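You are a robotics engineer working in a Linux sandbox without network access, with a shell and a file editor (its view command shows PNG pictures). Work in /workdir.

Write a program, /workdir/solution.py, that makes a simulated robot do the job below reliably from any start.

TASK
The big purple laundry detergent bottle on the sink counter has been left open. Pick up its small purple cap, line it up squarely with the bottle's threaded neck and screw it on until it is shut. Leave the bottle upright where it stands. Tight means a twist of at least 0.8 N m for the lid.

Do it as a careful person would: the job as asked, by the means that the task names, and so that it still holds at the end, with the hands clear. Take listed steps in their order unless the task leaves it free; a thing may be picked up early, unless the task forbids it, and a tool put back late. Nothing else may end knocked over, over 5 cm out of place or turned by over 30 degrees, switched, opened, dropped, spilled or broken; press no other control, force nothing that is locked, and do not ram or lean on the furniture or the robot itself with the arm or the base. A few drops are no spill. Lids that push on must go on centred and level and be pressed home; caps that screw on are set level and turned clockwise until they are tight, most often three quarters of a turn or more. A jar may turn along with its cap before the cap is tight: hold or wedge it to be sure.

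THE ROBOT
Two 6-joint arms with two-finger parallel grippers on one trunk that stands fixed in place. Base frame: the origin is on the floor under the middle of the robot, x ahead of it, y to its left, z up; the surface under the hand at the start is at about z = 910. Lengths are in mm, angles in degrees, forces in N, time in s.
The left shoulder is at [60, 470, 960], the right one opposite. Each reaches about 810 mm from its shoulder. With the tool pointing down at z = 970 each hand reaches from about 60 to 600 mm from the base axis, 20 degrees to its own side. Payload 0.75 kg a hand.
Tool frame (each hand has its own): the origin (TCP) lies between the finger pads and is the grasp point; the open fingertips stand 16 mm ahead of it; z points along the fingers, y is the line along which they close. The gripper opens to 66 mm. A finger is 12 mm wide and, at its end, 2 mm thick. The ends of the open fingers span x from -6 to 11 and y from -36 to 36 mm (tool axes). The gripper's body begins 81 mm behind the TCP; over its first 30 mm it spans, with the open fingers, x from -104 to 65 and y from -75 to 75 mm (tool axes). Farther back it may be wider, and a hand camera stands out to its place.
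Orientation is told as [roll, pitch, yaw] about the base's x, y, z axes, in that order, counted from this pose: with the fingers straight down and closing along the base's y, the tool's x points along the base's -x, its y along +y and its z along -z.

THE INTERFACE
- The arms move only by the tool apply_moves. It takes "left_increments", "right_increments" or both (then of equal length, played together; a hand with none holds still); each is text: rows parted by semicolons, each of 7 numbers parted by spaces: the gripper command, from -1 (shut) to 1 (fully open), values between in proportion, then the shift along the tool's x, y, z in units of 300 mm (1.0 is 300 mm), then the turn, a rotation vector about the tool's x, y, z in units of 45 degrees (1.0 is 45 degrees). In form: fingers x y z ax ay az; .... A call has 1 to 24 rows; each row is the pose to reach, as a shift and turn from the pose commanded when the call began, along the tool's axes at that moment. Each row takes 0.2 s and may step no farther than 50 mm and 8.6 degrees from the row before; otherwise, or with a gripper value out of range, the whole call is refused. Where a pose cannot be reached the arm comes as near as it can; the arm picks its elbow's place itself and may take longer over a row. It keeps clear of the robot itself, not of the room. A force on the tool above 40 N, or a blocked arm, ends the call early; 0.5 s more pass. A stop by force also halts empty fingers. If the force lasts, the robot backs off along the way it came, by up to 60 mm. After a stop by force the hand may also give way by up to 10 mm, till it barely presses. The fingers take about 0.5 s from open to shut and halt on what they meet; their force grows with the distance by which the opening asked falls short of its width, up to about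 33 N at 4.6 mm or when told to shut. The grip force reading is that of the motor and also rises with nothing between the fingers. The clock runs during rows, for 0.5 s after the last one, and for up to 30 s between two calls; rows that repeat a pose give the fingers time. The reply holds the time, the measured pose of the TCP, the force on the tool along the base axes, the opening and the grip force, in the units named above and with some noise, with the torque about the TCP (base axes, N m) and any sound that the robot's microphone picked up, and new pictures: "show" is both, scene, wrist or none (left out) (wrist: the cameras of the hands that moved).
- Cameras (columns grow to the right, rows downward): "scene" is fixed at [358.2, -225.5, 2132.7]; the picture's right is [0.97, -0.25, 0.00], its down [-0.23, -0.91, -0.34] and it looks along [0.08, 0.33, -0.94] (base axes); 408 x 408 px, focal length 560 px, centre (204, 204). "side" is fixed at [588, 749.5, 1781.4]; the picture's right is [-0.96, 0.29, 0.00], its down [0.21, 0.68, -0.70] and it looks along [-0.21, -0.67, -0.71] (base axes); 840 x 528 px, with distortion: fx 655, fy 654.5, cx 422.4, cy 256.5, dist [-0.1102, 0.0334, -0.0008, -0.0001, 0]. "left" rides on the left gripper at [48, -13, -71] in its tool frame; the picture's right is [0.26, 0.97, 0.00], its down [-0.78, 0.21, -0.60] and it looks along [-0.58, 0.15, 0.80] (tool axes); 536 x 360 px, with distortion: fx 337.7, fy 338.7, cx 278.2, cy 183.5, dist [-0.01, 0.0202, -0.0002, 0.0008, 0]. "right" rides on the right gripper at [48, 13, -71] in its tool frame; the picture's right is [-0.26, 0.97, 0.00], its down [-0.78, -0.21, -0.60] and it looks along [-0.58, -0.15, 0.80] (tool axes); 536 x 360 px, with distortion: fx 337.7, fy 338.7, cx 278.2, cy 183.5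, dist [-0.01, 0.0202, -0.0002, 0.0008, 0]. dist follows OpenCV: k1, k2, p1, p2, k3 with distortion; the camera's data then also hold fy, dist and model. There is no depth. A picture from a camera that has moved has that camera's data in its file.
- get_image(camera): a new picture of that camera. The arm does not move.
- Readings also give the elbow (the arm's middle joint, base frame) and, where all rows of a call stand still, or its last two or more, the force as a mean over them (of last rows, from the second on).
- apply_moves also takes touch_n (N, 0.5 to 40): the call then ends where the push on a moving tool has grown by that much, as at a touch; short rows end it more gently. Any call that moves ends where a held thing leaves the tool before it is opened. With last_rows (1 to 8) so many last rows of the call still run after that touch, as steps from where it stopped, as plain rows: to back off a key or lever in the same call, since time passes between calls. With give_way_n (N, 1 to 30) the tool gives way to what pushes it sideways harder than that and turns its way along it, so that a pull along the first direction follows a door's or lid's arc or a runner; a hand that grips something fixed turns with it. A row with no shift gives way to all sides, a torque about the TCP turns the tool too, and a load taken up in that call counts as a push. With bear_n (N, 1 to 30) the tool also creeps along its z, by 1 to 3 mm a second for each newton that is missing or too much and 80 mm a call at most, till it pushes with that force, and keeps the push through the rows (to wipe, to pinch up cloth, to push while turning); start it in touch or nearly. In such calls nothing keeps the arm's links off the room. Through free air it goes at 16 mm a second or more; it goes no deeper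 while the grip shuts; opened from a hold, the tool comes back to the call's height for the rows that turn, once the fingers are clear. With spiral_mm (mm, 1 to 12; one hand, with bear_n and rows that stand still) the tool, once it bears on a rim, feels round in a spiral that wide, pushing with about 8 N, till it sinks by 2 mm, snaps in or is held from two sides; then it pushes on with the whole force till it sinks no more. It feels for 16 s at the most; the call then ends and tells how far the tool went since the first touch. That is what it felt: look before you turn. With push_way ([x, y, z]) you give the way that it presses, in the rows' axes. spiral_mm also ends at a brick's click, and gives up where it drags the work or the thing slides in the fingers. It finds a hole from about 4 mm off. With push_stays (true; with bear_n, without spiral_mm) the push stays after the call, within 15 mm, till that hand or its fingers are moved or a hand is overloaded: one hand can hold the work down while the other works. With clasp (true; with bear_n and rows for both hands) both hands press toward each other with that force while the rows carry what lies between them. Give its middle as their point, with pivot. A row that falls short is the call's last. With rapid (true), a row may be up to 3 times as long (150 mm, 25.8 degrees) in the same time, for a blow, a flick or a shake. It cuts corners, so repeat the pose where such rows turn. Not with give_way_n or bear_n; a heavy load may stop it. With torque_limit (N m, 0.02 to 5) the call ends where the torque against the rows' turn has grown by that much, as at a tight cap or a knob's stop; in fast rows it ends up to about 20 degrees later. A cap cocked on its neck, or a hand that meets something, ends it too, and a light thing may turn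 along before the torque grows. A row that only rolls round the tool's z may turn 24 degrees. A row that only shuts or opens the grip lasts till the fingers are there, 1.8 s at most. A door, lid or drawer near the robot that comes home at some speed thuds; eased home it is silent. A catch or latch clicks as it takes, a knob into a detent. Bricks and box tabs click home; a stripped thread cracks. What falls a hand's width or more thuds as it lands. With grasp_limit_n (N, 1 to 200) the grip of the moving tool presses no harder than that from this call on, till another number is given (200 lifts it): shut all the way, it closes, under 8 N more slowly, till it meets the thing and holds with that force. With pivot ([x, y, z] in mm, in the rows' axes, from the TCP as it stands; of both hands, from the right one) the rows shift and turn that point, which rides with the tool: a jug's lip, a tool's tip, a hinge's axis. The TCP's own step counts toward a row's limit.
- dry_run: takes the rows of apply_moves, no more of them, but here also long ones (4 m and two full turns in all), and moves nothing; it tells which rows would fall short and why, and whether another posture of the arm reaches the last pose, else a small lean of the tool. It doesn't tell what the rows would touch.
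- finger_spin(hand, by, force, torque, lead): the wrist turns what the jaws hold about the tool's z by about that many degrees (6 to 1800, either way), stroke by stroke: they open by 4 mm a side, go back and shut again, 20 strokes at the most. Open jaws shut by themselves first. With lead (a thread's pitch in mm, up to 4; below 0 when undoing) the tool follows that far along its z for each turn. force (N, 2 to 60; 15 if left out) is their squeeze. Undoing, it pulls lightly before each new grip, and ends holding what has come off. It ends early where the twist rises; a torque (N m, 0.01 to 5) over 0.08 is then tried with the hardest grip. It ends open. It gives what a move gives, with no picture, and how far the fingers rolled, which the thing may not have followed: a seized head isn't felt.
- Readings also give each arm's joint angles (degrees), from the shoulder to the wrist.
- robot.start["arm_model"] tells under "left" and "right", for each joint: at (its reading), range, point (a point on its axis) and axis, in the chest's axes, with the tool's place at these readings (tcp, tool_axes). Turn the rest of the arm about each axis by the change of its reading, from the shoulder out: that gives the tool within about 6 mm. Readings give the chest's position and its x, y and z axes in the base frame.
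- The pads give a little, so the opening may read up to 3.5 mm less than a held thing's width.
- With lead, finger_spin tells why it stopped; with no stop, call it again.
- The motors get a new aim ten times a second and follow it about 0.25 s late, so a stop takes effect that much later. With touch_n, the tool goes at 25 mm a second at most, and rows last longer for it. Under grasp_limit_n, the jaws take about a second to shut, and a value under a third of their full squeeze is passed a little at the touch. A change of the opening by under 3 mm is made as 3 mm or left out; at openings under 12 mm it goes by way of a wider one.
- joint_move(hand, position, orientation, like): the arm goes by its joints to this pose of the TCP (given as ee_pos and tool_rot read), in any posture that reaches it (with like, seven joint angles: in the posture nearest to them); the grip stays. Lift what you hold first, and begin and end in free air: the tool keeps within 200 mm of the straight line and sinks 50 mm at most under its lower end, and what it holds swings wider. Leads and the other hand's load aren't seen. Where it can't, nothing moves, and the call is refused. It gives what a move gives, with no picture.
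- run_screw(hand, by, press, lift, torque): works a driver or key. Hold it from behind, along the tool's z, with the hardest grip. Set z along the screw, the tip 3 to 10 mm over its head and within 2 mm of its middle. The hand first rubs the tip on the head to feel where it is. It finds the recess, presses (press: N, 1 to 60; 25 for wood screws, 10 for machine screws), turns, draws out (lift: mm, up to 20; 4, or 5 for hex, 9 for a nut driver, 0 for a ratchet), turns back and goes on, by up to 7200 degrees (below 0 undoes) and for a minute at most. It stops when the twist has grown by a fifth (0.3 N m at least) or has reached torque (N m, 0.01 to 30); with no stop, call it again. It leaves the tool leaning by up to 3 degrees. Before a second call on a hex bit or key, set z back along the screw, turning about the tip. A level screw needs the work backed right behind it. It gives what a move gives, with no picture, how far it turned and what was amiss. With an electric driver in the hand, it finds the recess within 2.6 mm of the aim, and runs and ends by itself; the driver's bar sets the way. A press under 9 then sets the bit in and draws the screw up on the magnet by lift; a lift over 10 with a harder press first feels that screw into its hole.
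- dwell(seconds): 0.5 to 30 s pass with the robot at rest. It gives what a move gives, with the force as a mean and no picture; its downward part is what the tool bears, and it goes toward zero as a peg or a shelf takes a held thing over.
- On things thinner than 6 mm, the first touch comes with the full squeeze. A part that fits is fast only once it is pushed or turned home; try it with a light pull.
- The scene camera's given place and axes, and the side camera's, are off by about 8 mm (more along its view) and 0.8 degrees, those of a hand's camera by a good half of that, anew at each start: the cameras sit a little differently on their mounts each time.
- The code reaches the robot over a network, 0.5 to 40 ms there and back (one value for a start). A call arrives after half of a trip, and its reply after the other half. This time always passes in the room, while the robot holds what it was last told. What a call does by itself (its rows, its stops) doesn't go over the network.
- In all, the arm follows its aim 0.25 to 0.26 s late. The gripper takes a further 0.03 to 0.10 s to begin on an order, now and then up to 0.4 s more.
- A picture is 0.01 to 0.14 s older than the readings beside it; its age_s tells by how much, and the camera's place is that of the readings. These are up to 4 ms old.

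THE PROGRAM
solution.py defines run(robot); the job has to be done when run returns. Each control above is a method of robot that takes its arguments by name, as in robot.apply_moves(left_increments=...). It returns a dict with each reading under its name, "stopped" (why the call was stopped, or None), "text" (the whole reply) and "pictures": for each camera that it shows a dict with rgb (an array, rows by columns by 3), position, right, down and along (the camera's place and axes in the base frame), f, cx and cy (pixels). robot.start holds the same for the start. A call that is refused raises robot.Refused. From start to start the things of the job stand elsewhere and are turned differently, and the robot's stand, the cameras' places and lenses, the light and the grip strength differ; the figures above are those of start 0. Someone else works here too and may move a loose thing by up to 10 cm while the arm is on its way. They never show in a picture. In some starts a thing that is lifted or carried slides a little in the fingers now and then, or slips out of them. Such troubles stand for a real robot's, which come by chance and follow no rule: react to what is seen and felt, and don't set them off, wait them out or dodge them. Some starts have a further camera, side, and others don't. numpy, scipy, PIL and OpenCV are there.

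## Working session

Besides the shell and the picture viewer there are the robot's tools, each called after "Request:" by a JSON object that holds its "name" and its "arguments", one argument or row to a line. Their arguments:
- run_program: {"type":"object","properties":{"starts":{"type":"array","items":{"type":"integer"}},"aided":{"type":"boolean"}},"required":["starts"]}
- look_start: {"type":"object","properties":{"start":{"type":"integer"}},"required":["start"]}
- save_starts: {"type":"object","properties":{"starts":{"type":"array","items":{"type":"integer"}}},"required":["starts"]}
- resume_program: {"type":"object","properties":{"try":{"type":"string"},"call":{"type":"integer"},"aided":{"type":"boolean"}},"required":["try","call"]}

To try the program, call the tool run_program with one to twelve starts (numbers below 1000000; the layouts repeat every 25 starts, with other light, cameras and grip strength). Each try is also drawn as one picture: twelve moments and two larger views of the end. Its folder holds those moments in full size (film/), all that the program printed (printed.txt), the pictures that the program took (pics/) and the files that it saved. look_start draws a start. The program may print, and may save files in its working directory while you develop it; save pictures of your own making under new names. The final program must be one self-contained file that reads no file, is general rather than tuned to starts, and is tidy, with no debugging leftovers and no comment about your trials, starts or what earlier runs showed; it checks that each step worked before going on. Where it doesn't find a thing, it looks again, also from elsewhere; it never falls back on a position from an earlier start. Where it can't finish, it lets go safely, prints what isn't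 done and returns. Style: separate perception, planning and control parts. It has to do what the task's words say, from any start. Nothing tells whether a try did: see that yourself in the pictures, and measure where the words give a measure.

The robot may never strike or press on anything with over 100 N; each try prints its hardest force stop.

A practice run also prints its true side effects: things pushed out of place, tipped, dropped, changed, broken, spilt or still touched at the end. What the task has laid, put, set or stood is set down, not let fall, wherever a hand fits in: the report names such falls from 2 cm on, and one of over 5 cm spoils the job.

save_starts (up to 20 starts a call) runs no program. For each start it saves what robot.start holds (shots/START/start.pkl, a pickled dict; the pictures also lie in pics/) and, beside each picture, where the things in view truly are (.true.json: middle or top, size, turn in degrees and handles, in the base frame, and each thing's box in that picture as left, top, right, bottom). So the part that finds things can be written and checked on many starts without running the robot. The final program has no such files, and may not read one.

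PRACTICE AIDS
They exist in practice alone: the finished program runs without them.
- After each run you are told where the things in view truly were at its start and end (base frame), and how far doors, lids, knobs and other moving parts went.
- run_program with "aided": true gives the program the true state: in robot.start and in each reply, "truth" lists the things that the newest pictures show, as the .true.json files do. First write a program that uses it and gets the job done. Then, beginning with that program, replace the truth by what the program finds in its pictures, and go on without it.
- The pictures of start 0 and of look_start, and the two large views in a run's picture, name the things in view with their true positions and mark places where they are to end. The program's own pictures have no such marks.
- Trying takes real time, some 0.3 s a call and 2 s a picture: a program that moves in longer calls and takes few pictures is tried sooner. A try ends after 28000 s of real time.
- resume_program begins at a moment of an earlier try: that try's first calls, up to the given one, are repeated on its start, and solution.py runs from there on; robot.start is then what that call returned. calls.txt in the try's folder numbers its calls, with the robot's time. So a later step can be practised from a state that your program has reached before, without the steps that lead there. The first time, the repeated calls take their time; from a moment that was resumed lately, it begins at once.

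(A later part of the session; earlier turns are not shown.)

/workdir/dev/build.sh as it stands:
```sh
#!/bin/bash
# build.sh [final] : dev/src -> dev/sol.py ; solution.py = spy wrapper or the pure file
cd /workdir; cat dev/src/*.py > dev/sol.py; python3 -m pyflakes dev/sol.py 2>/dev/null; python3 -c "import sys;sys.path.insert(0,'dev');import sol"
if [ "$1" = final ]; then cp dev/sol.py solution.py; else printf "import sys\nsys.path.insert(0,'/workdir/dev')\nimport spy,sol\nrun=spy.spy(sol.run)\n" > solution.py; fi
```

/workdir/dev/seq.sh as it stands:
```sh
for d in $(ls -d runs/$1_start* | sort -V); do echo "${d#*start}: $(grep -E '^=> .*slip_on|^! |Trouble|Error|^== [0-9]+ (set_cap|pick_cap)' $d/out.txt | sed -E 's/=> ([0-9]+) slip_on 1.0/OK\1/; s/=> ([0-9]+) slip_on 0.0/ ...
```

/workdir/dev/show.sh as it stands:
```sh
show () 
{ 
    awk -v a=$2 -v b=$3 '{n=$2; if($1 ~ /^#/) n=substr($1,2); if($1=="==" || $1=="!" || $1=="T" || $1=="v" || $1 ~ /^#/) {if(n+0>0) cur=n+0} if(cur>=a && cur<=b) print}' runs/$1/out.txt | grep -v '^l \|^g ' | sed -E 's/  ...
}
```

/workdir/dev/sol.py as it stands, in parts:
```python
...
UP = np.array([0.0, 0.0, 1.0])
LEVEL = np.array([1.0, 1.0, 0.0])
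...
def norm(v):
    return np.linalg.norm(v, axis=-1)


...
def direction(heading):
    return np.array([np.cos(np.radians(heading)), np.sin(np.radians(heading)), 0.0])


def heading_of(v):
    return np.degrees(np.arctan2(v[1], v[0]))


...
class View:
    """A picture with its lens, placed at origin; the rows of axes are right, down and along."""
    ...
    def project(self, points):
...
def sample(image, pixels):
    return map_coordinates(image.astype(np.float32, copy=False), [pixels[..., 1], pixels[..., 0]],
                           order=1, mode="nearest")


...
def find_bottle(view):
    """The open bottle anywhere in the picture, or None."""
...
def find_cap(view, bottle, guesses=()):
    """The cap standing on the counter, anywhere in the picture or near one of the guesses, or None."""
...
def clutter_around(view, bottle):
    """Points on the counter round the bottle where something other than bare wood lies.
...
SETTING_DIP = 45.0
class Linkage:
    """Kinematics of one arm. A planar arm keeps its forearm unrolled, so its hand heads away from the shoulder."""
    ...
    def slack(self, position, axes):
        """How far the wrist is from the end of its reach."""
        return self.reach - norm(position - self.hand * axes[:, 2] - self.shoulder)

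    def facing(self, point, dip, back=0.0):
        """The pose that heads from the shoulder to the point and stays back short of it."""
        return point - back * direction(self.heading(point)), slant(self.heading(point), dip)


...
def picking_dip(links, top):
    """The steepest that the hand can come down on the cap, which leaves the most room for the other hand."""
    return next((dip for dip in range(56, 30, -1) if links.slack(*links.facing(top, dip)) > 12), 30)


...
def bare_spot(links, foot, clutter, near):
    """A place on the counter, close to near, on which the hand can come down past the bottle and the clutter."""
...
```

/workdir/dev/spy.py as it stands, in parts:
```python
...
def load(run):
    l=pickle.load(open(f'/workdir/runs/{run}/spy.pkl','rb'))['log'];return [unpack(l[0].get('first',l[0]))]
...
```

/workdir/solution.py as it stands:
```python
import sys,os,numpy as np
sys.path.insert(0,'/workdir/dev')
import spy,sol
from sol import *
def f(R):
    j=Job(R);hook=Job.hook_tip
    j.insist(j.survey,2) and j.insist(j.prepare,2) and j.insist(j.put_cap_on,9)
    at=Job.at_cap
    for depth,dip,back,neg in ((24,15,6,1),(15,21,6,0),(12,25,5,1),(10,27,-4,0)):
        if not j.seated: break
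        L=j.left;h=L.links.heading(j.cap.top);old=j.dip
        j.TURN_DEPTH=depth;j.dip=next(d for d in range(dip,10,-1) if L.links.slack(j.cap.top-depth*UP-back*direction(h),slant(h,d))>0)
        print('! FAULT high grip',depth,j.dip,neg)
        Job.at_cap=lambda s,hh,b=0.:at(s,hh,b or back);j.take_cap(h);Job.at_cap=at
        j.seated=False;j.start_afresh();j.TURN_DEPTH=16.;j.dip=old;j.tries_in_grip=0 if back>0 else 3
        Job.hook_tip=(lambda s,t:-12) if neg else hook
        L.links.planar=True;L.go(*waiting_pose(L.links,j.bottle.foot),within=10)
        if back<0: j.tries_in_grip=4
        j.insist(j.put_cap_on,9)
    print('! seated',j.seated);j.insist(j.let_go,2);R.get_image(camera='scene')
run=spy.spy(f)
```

```bash
cd /workdir; bash dev/seq.sh 039; source dev/show.sh; grep -n '^! FAULT\|^== \|^=> \|Trouble' runs/039_start420/out.txt | cut -c1-120 | head -70
```

```text
39: 17 pick_cap;OK67;|HIGH 24 15 1;OK99;|HIGH 15 21 0;OK128;|HIGH 12 25 1;OK167;|HIGH 10 27 0;186 set_cap_down;195 pick_cap;OK252;! seated True;
204: 17 pick_cap;OK66;|HIGH 24 15 1;OK99;|HIGH 15 21 0;OK128;|HIGH 12 25 1;no158;OK178;|HIGH 10 27 0;195 set_cap_down;205 pick_cap;no255;no270;no291;OK315;! seated True;
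401: 17 pick_cap;OK78;|HIGH 24 15 1;OK111;|HIGH 15 21 0;OK143;|HIGH 12 25 1;OK173;|HIGH 10 27 0;190 set_cap_down;! 193 STOP left;! 195 STOP left;! 195 TXT heard: thud, thud, thud, thud;204 pick_cap;right hand did not get to its place.;214 pick_cap;right hand did not get to its place.;223 pick_cap;right hand did not get to its place.;232 pick_cap;right hand did not get to its place.;242 pick_cap;right hand did not get to its place.;252 pick_cap;right hand did not get to its place.;261 pick_cap;right hand did not get to its place.;270 pick_cap;right hand did not get to its place.;279 pick_cap;right hand did not get to its place.;! seated False;
402: 17 pick_cap;OK71;|HIGH 24 15 1;OK102;|HIGH 15 21 0;OK136;|HIGH 12 25 1;OK172;|HIGH 10 27 0;189 set_cap_down;200 pick_cap;OK247;! seated True;
405: 17 pick_cap;OK76;|HIGH 24 15 1;no104;no125;no143;OK171;|HIGH 15 21 0;no198;no215;2 neck unseen.;241 set_cap_down;250 pick_cap;! 262 STOP right (hand on the other arm);! 263 STOP right (hand on the other arm);! 264 STOP right (hand on the other arm);right hand did not get to its place.;left hand did not get to its place.;! 273 STOP left (hand on the other arm);left hand did not get to its place.;! 274 STOP left (hand on the other arm);! 276 STOP left (hand on the other arm);! 282 STOP right (hand on the other arm);! 283 STOP right (hand on the other arm);! 284 STOP right (hand on the other arm);right hand did not get to its place.;left hand did not get to its place.;! seated False;299 set_cap_down;! 305 TXT heard: thud;
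406: 17 pick_cap;OK65;|HIGH 24 15 1;OK97;|HIGH 15 21 0;4 neck unseen.;169 set_cap_down;178 pick_cap;no222;OK245;|HIGH 12 25 1;4 neck unseen.;302 set_cap_down;311 pick_cap;no360;no380;no396;no411;417 set_cap_down;426 pick_cap;OK477;|HIGH 10 27 0;494 set_cap_down;503 pick_cap;OK553;! seated True;
411: 17 pick_cap;OK74;|HIGH 24 15 1;OK108;|HIGH 15 21 0;no143;3 neck unseen.;180 set_cap_down;191 pick_cap;OK248;|HIGH 12 25 1;OK280;|HIGH 10 27 0;297 set_cap_down;307 pick_cap;OK362;! seated True;
417: 17 pick_cap;OK69;|HIGH 24 15 1;OK102;|HIGH 15 21 0;OK140;|HIGH 12 25 1;3 neck unseen.;bottle unseen.;201 set_cap_down;212 pick_cap;OK260;|HIGH 10 27 0;278 set_cap_down;287 pick_cap;OK358;! seated True;
420: 17 pick_cap;no63;OK86;|HIGH 24 15 1;OK118;|HIGH 15 21 0;OK148;|HIGH 12 25 1;! 160 STOP left;neck unseen.;! 205 TXT left hand out of reach, approached as far as the a;neck unseen.;! 235 STOP stopped in row 8 (left hand): the arm was blocked;! 235 TXT the left upper arm leant on something, up to 15 N;! 236 TXT the left upper arm leant on something, up to 10 N;! 237 TXT the left upper arm leant on something, up to 10 N;! 238 TXT the left upper arm leant on something, up to 8 N;! 239 TXT the left upper arm leant on something, up to 6 N;! 240 TXT the left upper arm leant on something, up to 8 N;! 242 TXT the left upper arm leant on something, up to 9 N;! 243 STOP stopped in row 3 (left hand): the arm was blocked;! 243 TXT the left upper arm leant on something, up to 33 N;neck unseen.;bottle unseen.;! 256 TXT right hand out of reach, approached as far as the ;! 258 TXT right hand out of reach, approached as far as the ;! 260 TXT right hand out of reach, approached as far as the ;right hand did not get to its place.;! 266 TXT left hand out of reach, approached as far as the a;! 268 TXT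 left hand out of reach, approached as far as the a;! 270 TXT left hand out of reach, approached as far as the a;left hand did not get to its place.;! 272 TXT left hand out of reach, approached as far as the a;! 274 TXT left hand out of reach, approached as far as the a;! 276 TXT left hand out of reach, approached as far as the a;! 278 TXT left hand out of reach, approached as far as the a;left hand did not get to its place.;! 280 TXT left hand out of reach, approached as far as the a;! 282 TXT left hand out of reach, approached as far as the a;! 284 TXT left hand out of reach, approached as far as the a;! 286 TXT left hand out of reach, approached as far as the a;left hand did not get to its place.;! 288 TXT left hand out of reach, approached as far as the a;! 290 TXT left hand out of reach, approached as far as the a;! 292 TXT left hand out of reach, approached as far as the a;! 294 TXT left hand out of reach, approached as far as the a;left hand did not get to its place.;! seated False;! 296 TXT left hand out of reach, approached as far as the a;! 298 TXT left hand out of reach, approached as far as the a;! 300 TXT left hand out of reach, approached as far as the a;! 302 TXT left hand out of reach, approached as far as the a;left hand did not get to its place.;! 304 TXT left hand out of reach, approached as far as the a;! 306 TXT left hand out of reach, approached as far as the a;! 308 TXT left hand out of reach, approached as far as the a;! 310 TXT left hand out of reach, approached as far as the a;left hand did not get to its place.;
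424: 17 pick_cap;OK68;|HIGH 24 15 1;OK100;|HIGH 15 21 0;no130;OK148;|HIGH 12 25 1;OK177;|HIGH 10 27 0;194 set_cap_down;205 pick_cap;OK259;! seated True;
1:== 0 survey
5:== 1 prepare
33:== 15 withdraw
34:== 15 survey
39:== 17 pick_cap
62:== 29 pass_cap
95:== 43 part_hands
107:== 50 seat_cap
119:== 54 find_neck
136:== 58 slip_on [ 419.4  141.6 1198.3]
146:=> sunk 0.0 held [-29.7  -0.1  -1.9] [-55.5   0.2 -14.2]
147:=> 63 slip_on 0.0
148:Trouble: the cap did not go over the neck.
152:== 65 seat_cap
165:== 69 find_neck
180:== 73 slip_on [ 418.7  141.3 1197.5]
202:=> sunk 33.7 held [-29.2  -0.1  -0.6] [-56.3   0.2 -10.8]
203:=> 86 slip_on 1.0
212:! FAULT high grip 24 15 1
228:== 100 seat_cap
240:== 104 find_neck
255:== 108 slip_on [ 421.5  144.7 1198.1]
274:=> sunk 33.2 held [-24.9  -0.6  -1.8] [-55.5  -0.6 -14.1]
275:=> 118 slip_on 1.0
284:! FAULT high grip 15 21 0
299:== 131 seat_cap
311:== 135 find_neck
326:== 139 slip_on [ 418.2  139.2 1197.6]
344:=> sunk 33.2 held [-15.7  -0.4  -0.7] [-53.9  -0.7 -19.5]
345:=> 148 slip_on 1.0
354:! FAULT high grip 12 25 1
378:== 169 seat_cap
399:== 176 find_neck
442:Trouble: the neck is not to be seen.
443:== 197 seat_cap
463:== 204 find_neck
509:Trouble: the neck is not to be seen.
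510:== 227 seat_cap
531:== 234 find_neck
573:Trouble: the neck is not to be seen.
574:== 244 seat_cap
602:Trouble: the bottle is not to be seen.
603:== 254 withdraw
614:Trouble: the right hand did not get to its place.
615:== 261 withdraw
630:Trouble: the left hand did not get to its place.
631:== 271 withdraw
644:Trouble: the left hand did not get to its place.
645:== 279 withdraw
658:Trouble: the left hand did not get to its place.
659:== 287 withdraw
672:Trouble: the left hand did not get to its place.
674:== 295 withdraw
687:Trouble: the left hand did not get to its place.
688:== 303 withdraw
701:Trouble: the left hand did not get to its place.
703:== end 312 real 12101s
```

```bash
cd /workdir; source dev/show.sh; show 039_start420 148 180 170; echo; echo ======406; show 039_start406 118 150 150 | grep -v '^#'
```

```text
#148 t224 l n1 p[422.0, 150.3, 1187.1] ypr[-40.9  19.9  -1.9] F[ 10 -12   6] g55.9/33 q[ 41 -12 104   1  18   1]
T 148 lau [428, 150, 1052] y110 t1 lid [427, 148, 1180] y119 t1 rel 9
v 148 left cap [ 417.1  140.1 1204.4] moved[ 0.2 -0.3  0.2] tilt[ 0.  -0.9] seen 0.40 err[-9.9 -7.9  4.4]
v 148 left cap [ 417.3  139.9 1204.5] moved[-4.2  1.4 -2.2] tilt[ 0.  -0.9] seen 0.39 err[-9.7 -8.1  4.5]
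v 148 left cap [ 417.2  140.1 1204.4] moved[-4.3  3.8 -4.4] tilt[-0.  -0.8] seen 0.39 err[-9.8 -7.9  4.4]
=> sunk 33.2 held [-15.7  -0.4  -0.7] [-53.9  -0.7 -19.5]
=> 148 slip_on 1.0
#149 t226 l n2 p[421.6, 150.0, 1187.0] ypr[-40.8  19.8  -1.7] F[ 0 -3 -4] g55.9/33 q[ 42 -12 104   0  18   2] 
#150 t226 l n1 p[421.7, 150.1, 1187.1] ypr[-40.8  19.9  -1.8] F[ 0  2 -5] g65.9/0 q[ 42 -12 104   0  18   2] 
#151 t228 l n7 p[399.6, 169.0, 1187.7] ypr[-40.8  19.9  -1.8] F[11 -8  4] g65.9/0 q[ 42 -18 109   0  18   2] 
#152 t230 l n5 p[382.9, 181.2, 1186.5] ypr[-40.4  33.3  -1.8] F[-8  6 -9] g65.9/0 q[ 42 -17 101   0  40   2] 
#153 t231 l n1 p[382.9, 181.2, 1186.7] ypr[-40.5  33.3  -1.8] F[-7  6 -8] g65.9/0 q[ 42 -17 101   0  40   2]
T 153 lau [429, 150, 1052] y110 t1 lid [428, 148, 1180] y119 t1 rel 9
v 153 left seated [ 420.3  139.2 1204. ] moved[-1.4  3.8 -0.6] tilt[-0. -0.] seen 0.98 err[-7.7 -8.8  4. ]
! FAULT high grip 12 25 1
#154 t232 l n3 p[386.4, 180.9, 1190.6] ypr[-41.6  30.2  -2. ] F[  8 -10   7] g65.9/0 q[ 41 -18 103   3  36  -1] 
#155 t233 l n1 p[386.4, 181.0, 1190.5] ypr[-41.6  30.2  -2. ] F[ 9 -8  7] g65.9/0 q[ 41 -18 103   3  36  -1]
v 155 left seated [ 420.3  139.4 1204.3] moved[-5.   4.6 -1.4] tilt[-0. -0.] seen 0.99 err[-7.7 -8.6  4.3]
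#156 t234 l n5 p[406.0, 165.4, 1191.4] ypr[-41.3  27.5  -1.8] F[-7  9 -6] g65.9/0 q[ 41 -14 101   2  31  -1] 
#157 t236 l n6 p[425.7, 149.8, 1189.8] ypr[-41.1  24.7  -1.6] F[-6 10 -5] g65.9/0 q[ 41 -10  99   2  26   0] 
#158 t237 l n1 p[426.0, 149.3, 1190.1] ypr[-41.   24.7  -1.7] F[-10  11  -3] g55.9/33 q[ 41 -10  99   2  26   0] 
#159 t241 l n16 p[430.9, 143.8, 1217.4] ypr[-41.5  28.9  -1.7] F[-14  12 -29] g55.9/32 q[41 -7 88  2 38 -1] 
#160 t242 l n7 p[423.1, 150.8, 1190.4] ypr[-41.5  32.3  -1.9] F[ -9  10 -11] g55.7/33 q[41 -8 92  3 38 -1] 
! 160 STOP stopped in row 3 (left hand): the force on the tool passed its limit at 40 N (the readings are from after the stop); the commanded pose is now the measured one
#161 t244 l n8 p[355.2, 205.5, 1222.5] ypr[-42.   28.4  -1.5] F[ 13 -15  -7] g55.7/32 q[ 41 -25 103   2  40  -1] 
#162 t246 l n3 p[355.2, 206.7, 1223.8] ypr[-41.7  28.1  -1.6] F[  5  -8 -19] g55.7/32 q[ 41 -25 103   2  40  -1] 
#163 t247 l n3 p[355.0, 207.3, 1226.4] ypr[-41.9  27.7  -1.6] F[  6  -8 -20] g55.7/32 q[ 41 -25 103   2  40  -1] 
#164 t248 l n3 p[355.2, 207.0, 1228.1] ypr[-42.   27.3  -1.6] F[  3  -7 -23] g55.7/32 q[ 41 -26 103   3  40  -1] 
#165 t249 l n3 p[356.7, 208.6, 1231.0] ypr[-41.5  26.8  -1.6] F[  8  -4 -18] g55.7/33 q[ 41 -26 103   2  39  -1] 
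#166 t250 l n3 p[355.6, 207.5, 1231.6] ypr[-41.3  26.8  -1.5] F[  9  -4 -17] g55.7/32 q[ 41 -26 103   1  39   0] 
#167 t251 l n4 p[337.7, 236.8, 1250.8] ypr[-38.9  31.3  -1. ] F[  6  -7 -23] g55.7/32 q[ 40 -28  98  -1  51   2] 
#168 t252 l n3 p[337.5, 238.0, 1253.5] ypr[-38.7  31.1  -1.3] F[  3  -6 -24] g55.7/32 q[ 40 -28  98  -1  52   2] 
#169 t254 l n3 p[336.5, 238.8, 1254.5] ypr[-38.8  31.2  -1.9] F[  3  -5 -27] g55.7/32 q[ 40 -28  98   0  52   2] 
== 169 seat_cap
#170 t254 l n1 p[336.5, 239.1, 1255.0] ypr[-38.9  31.1  -1.8] F[  4  -7 -21] g55.7/33 q[ 40 -28  98   0  52   2]
T 170 lau [345, 242, 1116] y110 t1 lid [343, 243, 1244] y118 t1 rel 8
v 170 left cap [ 335.   233.5 1268.6] moved[-0.5  0.5  0.3] tilt[ 2.7 -1.8] seen 0.30 err[-8.  -9.5  4.6]
v 170 left cap [ 332.9  234.7 1268.1] moved[-1.3  4.1  2.8] tilt[-1.2  0.4] seen 0.42 err[-10.1  -8.3   4.1]
v 170 left cap [ 333.   234.7 1268. ] moved[-1.   4.6  3.1] tilt[-1.2  0.3] seen 0.42 err[-10.   -8.3   4. ]
#171 t256 r n3 p[281.4, -65.3, 1127.8] ypr[61.7 44.3 -0.2] F[ 9 14  8] g65.5/0 q[61 -8 97  0 45  0] 
#172 t256 r n1 p[281.3, -65.3, 1127.7] ypr[61.7 44.3 -0.2] F[ 9 14  7] g65.5/0 q[61 -8 97  0 45  0]
T 172 lau [345, 242, 1117] y110 t1 lid [342, 244, 1245] y118 t1 rel 8
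v 172 bottle [341.6 212.9 993. ] yaw -69 match 0.80 err[ -3.4 -29.1  83. ] -179
v 172 bottle [ 336.1  202.1 1001. ] yaw -71 match 0.78 err[ -8.9 -39.9  91. ] 179
#174 t259 r n8 p[218.8, -30.7, 1215.1] ypr[70.4 44.1 -0.2] F[ -3 -14 -15] g65.5/0 q[70 -4 76  0 62  0] 
#175 t260 r n1 p[218.8, -30.6, 1215.4] ypr[70.4 44.1 -0.2] F[ -3 -13 -12] g65.5/0 q[70 -4 76  0 62  0]
T 175 lau [345, 242, 1119] y110 t1 lid [342, 244, 1247] y118 t2 rel 8
v 175 bottle [343.3 227.5 992. ] yaw 111 match 0.77 err[ -1.7 -14.5  82. ] 1
v 175 bottle [343.3 227.5 992. ] yaw 111 match 0.77 err[ -1.7 -14.5  82. ] 1
== 176 find_neck
#177 t263 l n8 p[211.2, 254.0, 1222.5] ypr[-53.8  24.3  -1.5] F[ 5 -8 -9] g55.7/32 q[ 56 -51 120  -2  46   4] 
#178 t265 l n3 p[210.7, 255.9, 1225.9] ypr[-53.8  24.6  -1.2] F[  1  -7 -25] g55.7/32 q[ 56 -51 119  -2  47   3] 
#179 t266 l n3 p[210.6, 255.9, 1228.3] ypr[-54.1  24.   -1.8] F[ -1  -7 -18] g55.7/33 q[ 55 -51 119   0  47   2] 
#180 t267 l n3 p[211.6, 256.9, 1228.6] ypr[-54.   24.1  -1. ] F[  4  -7 -22] g55.7/32 q[ 55 -51 119  -1  47   2] 

======406
T 118 lau [640, 147, 1051] y117 t0 lid [556, 137, 1214] y130 t0 rel 13
v 118 left cap [ 555.1  139.6 1238.6] moved[ 0.  -0.1 -0. ] tilt[-0.4  0.1] seen 0.54 err[-0.9  2.6  4.6]
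v 118 left cap [ 555.1  139.6 1238.6] moved[-4.3  1.9 -2.8] tilt[-0.4  0.1] seen 0.52 err[-0.9  2.6  4.6]
v 118 left cap [ 555.1  139.6 1238.6] moved[-5.3  2.6 -4.4] tilt[-0.4  0.1] seen 0.51 err[-0.9  2.6  4.6]
v 118 left neck [ 640.7  149.3 1167.3] moved[-0.8  0.1  0.2] tilt[ 0. -0.] seen 0.61 err[0.7 2.3 5.3]
T 120 lau [640, 147, 1051] y117 t0 lid [557, 137, 1220] y130 t1 rel 13
v 120 left cap [ 556.   140.3 1245.8] moved[ 0.  0. -0.] tilt[-0.2  0.3] seen 0.61 err[-1.   3.3  5.8]
v 120 left neck [ 641.   149.7 1169.5] moved[-0.9  0.2  1.5] tilt[-0. -0.] seen 0.64 err[1.  2.7 7.5]
T 122 lau [640, 147, 1051] y117 t0 lid [556, 137, 1208] y130 t1 rel 13
v 122 left cap [ 555.6  139.9 1234.1] moved[-0.  -0.1  0. ] tilt[-0.1  0.1] seen 0.52 err[-0.4  2.9  6.1]
v 122 left cap [ 555.6  139.9 1234.2] moved[-4.3  1.8 -2.7] tilt[-0.1  0.1] seen 0.51 err[-0.4  2.9  6.2]
v 122 left cap [ 555.6  139.9 1234.2] moved[-5.4  2.5 -4.3] tilt[-0.1  0.1] seen 0.49 err[-0.4  2.9  6.2]
v 122 left neck [ 640.   149.6 1166.3] moved[-0.9 -0.1  1.4] tilt[ 0. -0.] seen 0.47 err[-0.   2.6  4.3]
Trouble: the neck is not to be seen.
== 122 seat_cap
v 123 left cap [ 555.3  140.1 1235.7] moved[ 0. -0. -0.] tilt[-0.4  0.1] seen 0.51 err[-0.7  3.1  7.7]
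v 123 left cap [ 555.3  140.1 1235.8] moved[-4.3  2.  -2.7] tilt[-0.4  0.1] seen 0.52 err[-0.7  3.1  7.8]
v 123 left cap [ 555.3  140.1 1235.8] moved[-5.3  2.6 -4.3] tilt[-0.4  0.1] seen 0.49 err[-0.7  3.1  7.8]
v 125 bottle [641.4 148.8 911. ] yaw 118 match 0.71 err[1.4 1.8 1. ] 1
v 125 bottle [639.9 147.5 911. ] yaw 120 match 0.71 err[-0.1  0.5  1. ] 3
== 126 find_neck
T 128 lau [640, 147, 1051] y117 t0 lid [501, 140, 1223] y127 t2 rel 10
v 128 left cap [ 500.   143.  1251.6] moved[ 0.   0.2 -0. ] tilt[0.4 0.3] seen 0.56 err[-1.   3.   8.6]
v 128 left neck [ 640.6  149.2 1169.7] moved[-0.9  0.6  2.9] tilt[ 0. -0.] seen 0.48 err[0.6 2.2 7.7]
T 130 lau [640, 147, 1051] y117 t0 lid [499, 140, 1232] y127 t1 rel 10
v 130 left cap [ 497.4  143.4 1259.3] moved[-0.1  0.   0.1] tilt[-0.5  0.4] seen 0.59 err[-1.6  3.4  7.3]
v 130 left neck [ 642.4  149.4 1171.6] moved[-11.7   0.8   4.1] tilt[-0. -0.] seen 0.90 err[2.4 2.4 9.6]
T 132 lau [640, 147, 1051] y117 t0 lid [559, 138, 1217] y130 t1 rel 13
v 132 left cap [ 558.3  140.9 1244.3] moved[ 0.1 -0.1 -0.1] tilt[ 0.1 -0. ] seen 0.53 err[-0.7  2.9  7.3]
v 132 left cap [ 558.3  140.9 1244.3] moved[-2.8  0.1 -0.2] tilt[ 0.1 -0. ] seen 0.53 err[-0.7  2.9  7.3]
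v 132 left cap [ 558.3  140.9 1244.3] moved[-5.2  2.6 -4.4] tilt[ 0.1 -0. ] seen 0.51 err[-0.7  2.9  7.3]
v 132 left neck [ 640.6  149.6 1171. ] moved[-1.8  0.2 -0.5] tilt[-0. -0.] seen 0.56 err[0.6 2.6 9. ]
T 134 lau [640, 147, 1051] y117 t0 lid [561, 138, 1222] y130 t1 rel 13
v 134 left cap [ 559.4  141.1 1250.7] moved[-0.  0.  0.] tilt[-0.4 -0.4] seen 0.64 err[-1.6  3.1  8.7]
v 134 left neck [ 640.5  149.6 1172.4] moved[-2.2 -0.1 -0.2] tilt[-0.  0.] seen 0.47 err[ 0.5  2.6 10.4]
T 136 lau [640, 147, 1051] y117 t0 lid [558, 138, 1210] y130 t2 rel 13
v 136 left cap [ 557.1  140.8 1237.9] moved[-0.  -0.1  0. ] tilt[ 0.  -0.6] seen 0.53 err[-0.9  2.8  7.9]
v 136 left cap [ 557.1  140.8 1237.9] moved[-4.3  1.9 -2.6] tilt[-0.  -0.6] seen 0.53 err[-0.9  2.8  7.9]
v 136 left cap [ 557.1  140.8 1237.9] moved[-5.4  2.6 -4.2] tilt[-0.1 -0.5] seen 0.50 err[-0.9  2.8  7.9]
v 136 left neck [ 640.4  149.8 1171.5] moved[-1.7  0.8  1. ] tilt[-0. -0.] seen 0.50 err[0.4 2.8 9.5]
Trouble: the neck is not to be seen.
== 136 seat_cap
v 137 left cap [ 557.4  141.  1236.7] moved[-0. -0.  0.] tilt[ 0.3 -0.6] seen 0.53 err[-0.6  3.   6.7]
v 137 left cap [ 557.4  141.  1236.7] moved[-4.3  2.  -2.6] tilt[ 0.2 -0.6] seen 0.53 err[-0.6  3.   6.7]
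v 137 left cap [ 557.4  141.  1236.7] moved[-5.4  2.7 -4.2] tilt[ 0.2 -0.6] seen 0.52 err[-0.6  3.   6.7]
T 139 lau [640, 147, 1051] y117 t0 lid [558, 138, 1210] y130 t1 rel 13
v 139 bottle [641.4 148.8 911. ] yaw 120 match 0.71 err[1.4 1.8 1. ] 3
v 139 bottle [641.4 148.8 911. ] yaw 120 match 0.71 err[1.4 1.8 1. ] 3
== 140 find_neck
T 143 lau [640, 147, 1051] y117 t0 lid [502, 140, 1225] y127 t1 rel 10
v 143 left cap [ 501.5  143.7 1251.2] moved[-0.   0.2  0.1] tilt[-0.2  0.1] seen 0.56 err[-0.5  3.7  6.2]
v 143 left neck [ 642.1  149.3 1169.7] moved[-1.1  0.1  1.6] tilt[ 0. -0.] seen 0.64 err[2.1 2.3 7.7]
T 145 lau [640, 147, 1051] y117 t0 lid [502, 140, 1233] y127 t1 rel 10
v 145 left cap [ 501.4  143.2 1258.6] moved[-0.  -0.1 -0.1] tilt[-0.1  0.2] seen 0.62 err[-0.6  3.2  5.6]
v 145 left neck [ 642.4  149.7 1169.3] moved[-12.4   1.5   3.8] tilt[-0. -0.] seen 0.97 err[2.4 2.7 7.3]
T 147 lau [640, 147, 1051] y117 t0 lid [559, 137, 1217] y130 t1 rel 13
v 147 left cap [ 558.2  140.9 1242.8] moved[ 0.1 -0.1 -0.1] tilt[ 0.1 -0. ] seen 0.54 err[-0.8  3.9  5.8]
v 147 left cap [ 558.2  140.9 1242.8] moved[-2.8  0.1 -0.2] tilt[ 0.1 -0. ] seen 0.54 err[-0.8  3.9  5.8]
v 147 left cap [ 558.2  140.9 1242.8] moved[-5.3  2.6 -4.4] tilt[ 0.1 -0. ] seen 0.51 err[-0.8  3.9  5.8]
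v 147 left neck [ 640.4  150.1 1169.6] moved[-2.   0.4  0.3] tilt[-0. -0.] seen 0.57 err[0.4 3.1 7.6]
T 149 lau [640, 147, 1051] y117 t0 lid [559, 137, 1220] y130 t1 rel 13
v 149 left cap [ 558.   140.3 1246.4] moved[-0.  0.  0.] tilt[-0.  -0.1] seen 0.64 err[-1.   3.3  6.4]
v 149 left neck [ 641.3  150.2 1169.5] moved[-9.1 -0.1  1.8] tilt[-0.  0.] seen 0.62 err[1.3 3.2 7.5]
```

```bash
cd /workdir; cat dev/showfit.py | head -30
```

```text
import sys,numpy as np,cv2
sys.path.insert(0,'/workdir/dev');import sol,capfit
# showfit.py run kind half scale call... -> dev/m0.png
RINGS=dict(cap=sol.CAP_RINGS,neck=sol.NECK_RINGS,seated=sol.SEATED_RINGS);half,S=int(sys.argv[3]),float(sys.argv[4]);ims={}
for f,v in capfit.fits(sys.argv[1],(sys.argv[2],)):
    if str(f['n']) in sys.argv[5:]:
        im=cv2.resize((255*(v.rgb/255)**0.7).astype(np.uint8)[:,:,::-1],None,fx=S,fy=S,interpolation=cv2.INTER_CUBIC)
        P=(v.project(sol.ring_points(f['top'],f['axis'],RINGS[f['kind']]))+.5)*S
        for p in P[::2]: cv2.circle(im,tuple(np.round(p).astype(int)),1,(0,255,0),-1)
        h=int(half*S);c=P.mean(0).astype(int);im=cv2.copyMakeBorder(im,h,h,h,h,0)[max(c[1],0)+h//3:max(c[1],0)+2*h-h//3,max(c[0],0):max(c[0],0)+2*h][::-1,::-1].copy()
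        cv2.putText(im,f"{f['n']} {f['seen']:.2f}",(4,16),0,0.5,(0,255,255),1);ims[f['n']]=im
H=max(i.shape[0] for i in ims.values());cv2.imwrite('/workdir/dev/m0.png',np.hstack([cv2.copyMakeBorder(i,0,H-i.shape[0],0,0,0) for i in ims.values()]))
```

```bash
cd /workdir; python3 dev/showfit.py 039_start406 neck 95 2.6 118 128 130 132 && echo ok; python3 - <<'E'
import pickle,glob,numpy as np,sys
sys.path.insert(0,'dev');import sol
rows=[]
for run in ('031','037','038','039'):
  for dn in sorted(glob.glob(f'runs/{run}_start*')):
    d=pickle.load(open(dn+'/spy.pkl','rb'));F=d['fits']
    for i,f in enumerate(F):
        if f['kind']=='neck' and f['T'].get('laundry detergent') and f['T']['laundry detergent']['centre'][2]<1056:
            c=[g for g in F[:i] if g['kind']=='cap' and g['n']==f['n']]
            if not c or 'lid' not in f['T']: continue
            c=max(c,key=lambda g:g['seen'])
            B=np.r_[f['T']['laundry detergent']['centre'][:2],1162];h=sol.heading_of(B-[60,470,0]);M=np.array([sol.direction(h),sol.direction(h+90),sol.UP])
            e=M@((f['top']-B)-(c['top']-np.array(f['T']['lid']['centre'])-20*c['axis']))
            rows.append((f['seen'],np.linalg.norm(f['top']-f['origin']),*e))
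r=np.array(rows)
for name,m in(('far',r[:,1]>190),('near',r[:,1]<=190)):
  for lo,hi in((0,.3),(.3,.4),(.4,.5),(.5,.6),(.6,.7),(.7,.85),(.85,1.1)):
    k=r[m&(r[:,0]>=lo)&(r[:,0]<hi)]
    if len(k): print(name,lo,hi,len(k),'median',np.median(k[:,2:],0).round(1),'sd',k[:,2:].std(0).round(1),'max',abs(k[:,2:]).max(0).round(1))
E
```

```text
ok
far 0 0.3 2 median [-73.7  50.9  -7.2] sd [54.5 53.5  3.4] max [128.2 104.4  10.6]
far 0.3 0.4 9 median [ 8.5  3.4 -2.4] sd [14.4  7.1  4.1] max [49.2 23.6 13.4]
far 0.4 0.5 50 median [ 2.5  1.1 -0.9] sd [6.4 3.2 2.1] max [28.  12.4  8.3]
far 0.5 0.6 23 median [ 8.4  4.4 -2.3] sd [6.8 3.5 2.3] max [19.2 10.9  7.1]
far 0.6 0.7 5 median [1.  0.3 0.4] sd [1.  0.4 0.5] max [2.8 0.9 1.5]
far 0.7 0.85 8 median [1.9 0.5 0.3] sd [2.3 1.1 1. ] max [4.1 2.  3.2]
far 0.85 1.1 113 median [1.4 0.2 0.2] sd [1.3 0.8 0.7] max [6.1 1.8 2.4]
near 0.3 0.4 3 median [1.  0.5 0.1] sd [0.3 0.1 0.3] max [1.4 0.8 0.4]
near 0.4 0.5 3 median [ 0.4 -0.1  0.8] sd [1.5 0.3 1.5] max [2.1 0.4 1.9]
near 0.5 0.6 9 median [1.3 0.3 1.7] sd [1.2 0.4 0.6] max [2.4 0.7 2.2]
near 0.6 0.7 8 median [0.8 0.5 0.7] sd [1.2 0.6 0.9] max [2.1 1.2 2.8]
near 0.7 0.85 11 median [0.2 0.3 0.1] sd [1.4 0.9 0.6] max [4.2 2.3 1.6]
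near 0.85 1.1 103 median [ 0.3 -0.   0.5] sd [0.9 0.8 0.5] max [4.6 4.2 2.5]
```

View /workdir/dev/m0.png

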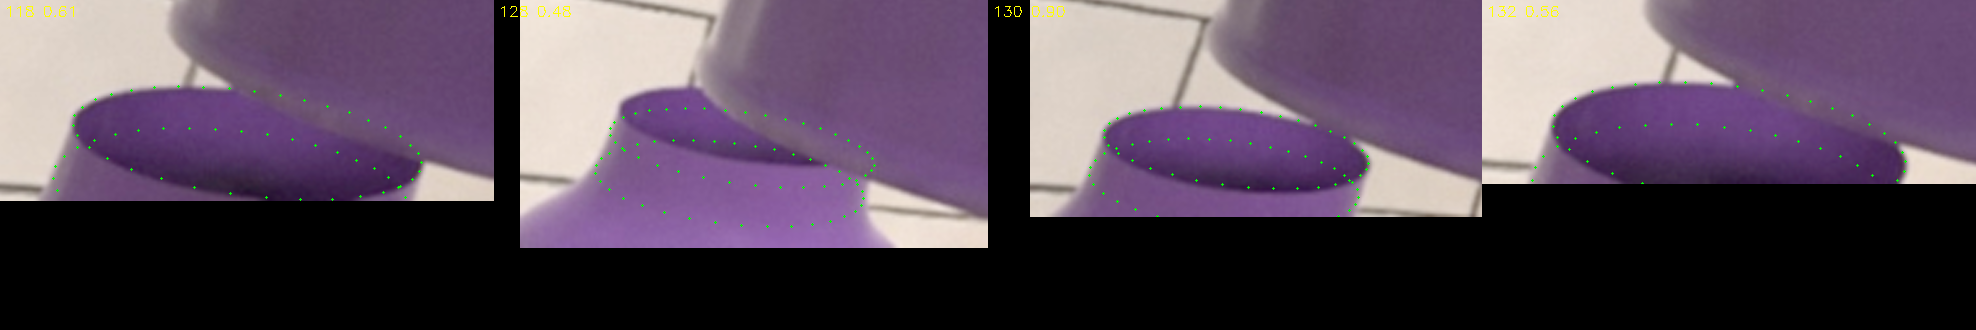

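```bash
cd /workdir; cat > dev/spots.py <<'E'
import sys,pickle,glob,json,numpy as np
sys.path.insert(0,'/workdir/dev');import sol
from sol import *
np.set_printoptions(precision=0,suppress=True,linewidth=200)
for s in range(25):
    st=pickle.load(open(f'/workdir/shots/{s}/start.pkl','rb'))
    v=View(st['pictures']['scene']);b=find_bottle(v);c=find_cap(v,b)
    L=Linkage(st,'left',True);R=Linkage(st,'right',True)
    if c is None: print(s,'no cap');continue
    cl=clutter_around(v,b)
    sp=bare_spot(L,b.foot,cl,c.mouth);p,a=L.facing(sp+30*UP,SETTING_DIP)
    # counter's front edge along the spot's y
    xs=np.arange(200,700,5.);pts=np.c_[xs,np.full(len(xs),sp[1]),np.full(len(xs),910.)];w=sample(v.warmth,v.project(pts))
    print(s,'bottle',b.foot[:2],'cap',c.top[:2],'spot',sp[:2],'slackL %.0f'%L.slack(p,a),'aside %.0f'%abs((b.foot-sp)@a[:,1]),'clutter %.0f'%norm((cl-sp)*LEVEL).min(initial=999),'dipR',picking_dip(R,sp+40*UP),picking_dip(R,c.top))
E
bash dev/build.sh; python3 dev/spots.py; source dev/show.sh; show 039_start401 190 197 170
```

```text
0 bottle [552. 202.] cap [582. -45.] spot [477. -90.] slackL 26 aside 235 clutter 72 dipR 56 56
1 bottle [559.  58.] cap [ 504. -120.] spot [ 339. -165.] slackL 31 aside 291 clutter 69 dipR 56 56
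2 bottle [406. 136.] cap [ 510. -107.] spot [ 345. -152.] slackL 39 aside 175 clutter 71 dipR 56 56
3 bottle [607. 168.] cap [514. -48.] spot [514. -48.] slackL 35 aside 212 clutter 93 dipR 56 56
4 bottle [661. 195.] cap [563.  15.] spot [563.  15.] slackL 45 aside 199 clutter 91 dipR 48 48
5 bottle [506. 118.] cap [ 520. -147.] spot [355.  33.] slackL 191 aside 173 clutter 70 dipR 56 56
6 bottle [628. 137.] cap [ 509. -105.] spot [494. -75.] slackL 27 aside 237 clutter 78 dipR 56 56
7 bottle [633. 163.] cap [574.  -7.] spot [559.  -7.] slackL 34 aside 174 clutter 79 dipR 53 50
8 bottle [543. 124.] cap [535. -94.] spot [ 370. -154.] slackL 27 aside 278 clutter 78 dipR 56 56
9 bottle [586. 112.] cap [520. -59.] spot [505. -59.] slackL 32 aside 172 clutter 80 dipR 56 56
10 bottle [621. 137.] cap [522. -61.] spot [507. -61.] slackL 30 aside 215 clutter 84 dipR 56 56
11 bottle [478.   3.] cap [ 526. -248.] spot [346. -83.] slackL 99 aside 156 clutter 67 dipR 56 56
12 bottle [531. 145.] cap [525.  -3.] spot [375. -48.] slackL 115 aside 234 clutter 70 dipR 56 56
13 bottle [578. 230.] cap [531. -31.] spot [531. -31.] slackL 36 aside 213 clutter 96 dipR 56 56
14 bottle [606. 134.] cap [523. -34.] spot [523. -34.] slackL 39 aside 174 clutter 97 dipR 56 56
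15 bottle [542.  84.] cap [ 510. -135.] spot [ 330. -165.] slackL 33 aside 292 clutter 69 dipR 56 56
16 bottle [567. 211.] cap [523. -52.] spot [523. -52.] slackL 26 aside 208 clutter 95 dipR 56 56
17 bottle [649. 209.] cap [532. -52.] spot [517. -52.] slackL 30 aside 271 clutter 82 dipR 56 56
18 bottle [528. 297.] cap [507.  23.] spot [507.  23.] slackL 90 aside 208 clutter 96 dipR 56 56
19 bottle [580. 247.] cap [514. -30.] spot [514. -30.] slackL 48 aside 235 clutter 96 dipR 56 56
20 bottle [456. 141.] cap [ 546. -112.] spot [ 366. -157.] slackL 27 aside 212 clutter 75 dipR 56 56
21 bottle [587. 204.] cap [572. -13.] spot [557. -13.] slackL 31 aside 177 clutter 80 dipR 55 52
22 bottle [536. 193.] cap [523. -59.] spot [508. -59.] slackL 30 aside 184 clutter 76 dipR 56 56
23 bottle [587. 119.] cap [ 515. -113.] spot [500. -68.] slackL 29 aside 185 clutter 74 dipR 56 56
24 bottle [656. 207.] cap [519.  16.] spot [519.  16.] slackL 77 aside 232 clutter 101 dipR 56 56
#190 t288 l n10 p[402.2, 398.6, 1236.5] ypr[-10.4  33.3  -1.9] F[10  0 13] g54.0/30 q[ 12 -30 102   0  52   2] 
== 190 set_cap_down
#191 t294 l n24 p[296.2, -54.6, 1249.9] ypr[-64.1  42.7  -1.4] F[ -8  17 -15] g54.0/30 q[66 29 21  0 83  2] 
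#192 t298 l n17 p[354.1, -182.6, 976.8] ypr[-64.2  43.9  -1.9] F[-13  29  -4] g54.0/29 q[66 52 35  0 47  2] 
#193 t299 l n12 p[354.6, -181.5, 977.1] ypr[-64.2  43.9  -1.5] F[-12  26  -7] g54.0/29 q[66 51 36  0 47  2] 
! 193 STOP stopped in row 3 (left hand): the force on the tool passed its limit at 40 N (the readings are from after the stop); the commanded pose is now the measured one
#194 t300 l n1 p[354.2, -182.2, 977.9] ypr[-64.1  43.8  -1.7] F[-13  27  -7] g65.9/0 q[66 51 36  0 47  2] 
#195 t301 l n8 p[353.4, -179.7, 986.0] ypr[-64.3  43.1  -1.6] F[ 2 -3  4] g65.9/0 q[66 50 38  0 46  2] 
! 195 STOP stopped in row 3 (left hand): the force on the tool passed its limit at 40 N (the readings are from after the stop); the commanded pose is now the measured one
! 195 TXT heard: thud, thud, thud, thud
== 195 withdraw
#196 t304 l n16 p[319.6, -109.4, 1244.0] ypr[-64.6  30.2  -1.9] F[ 12 -27  16] g65.9/0 q[66 32 25  0 63  2] 
#197 t310 l n24 p[401.3, 400.4, 1227.5] ypr[-10.9  35.   -2.5] F[10 -2  9] g65.9/0 q[ 10 -30 102   2  53   0] 
```

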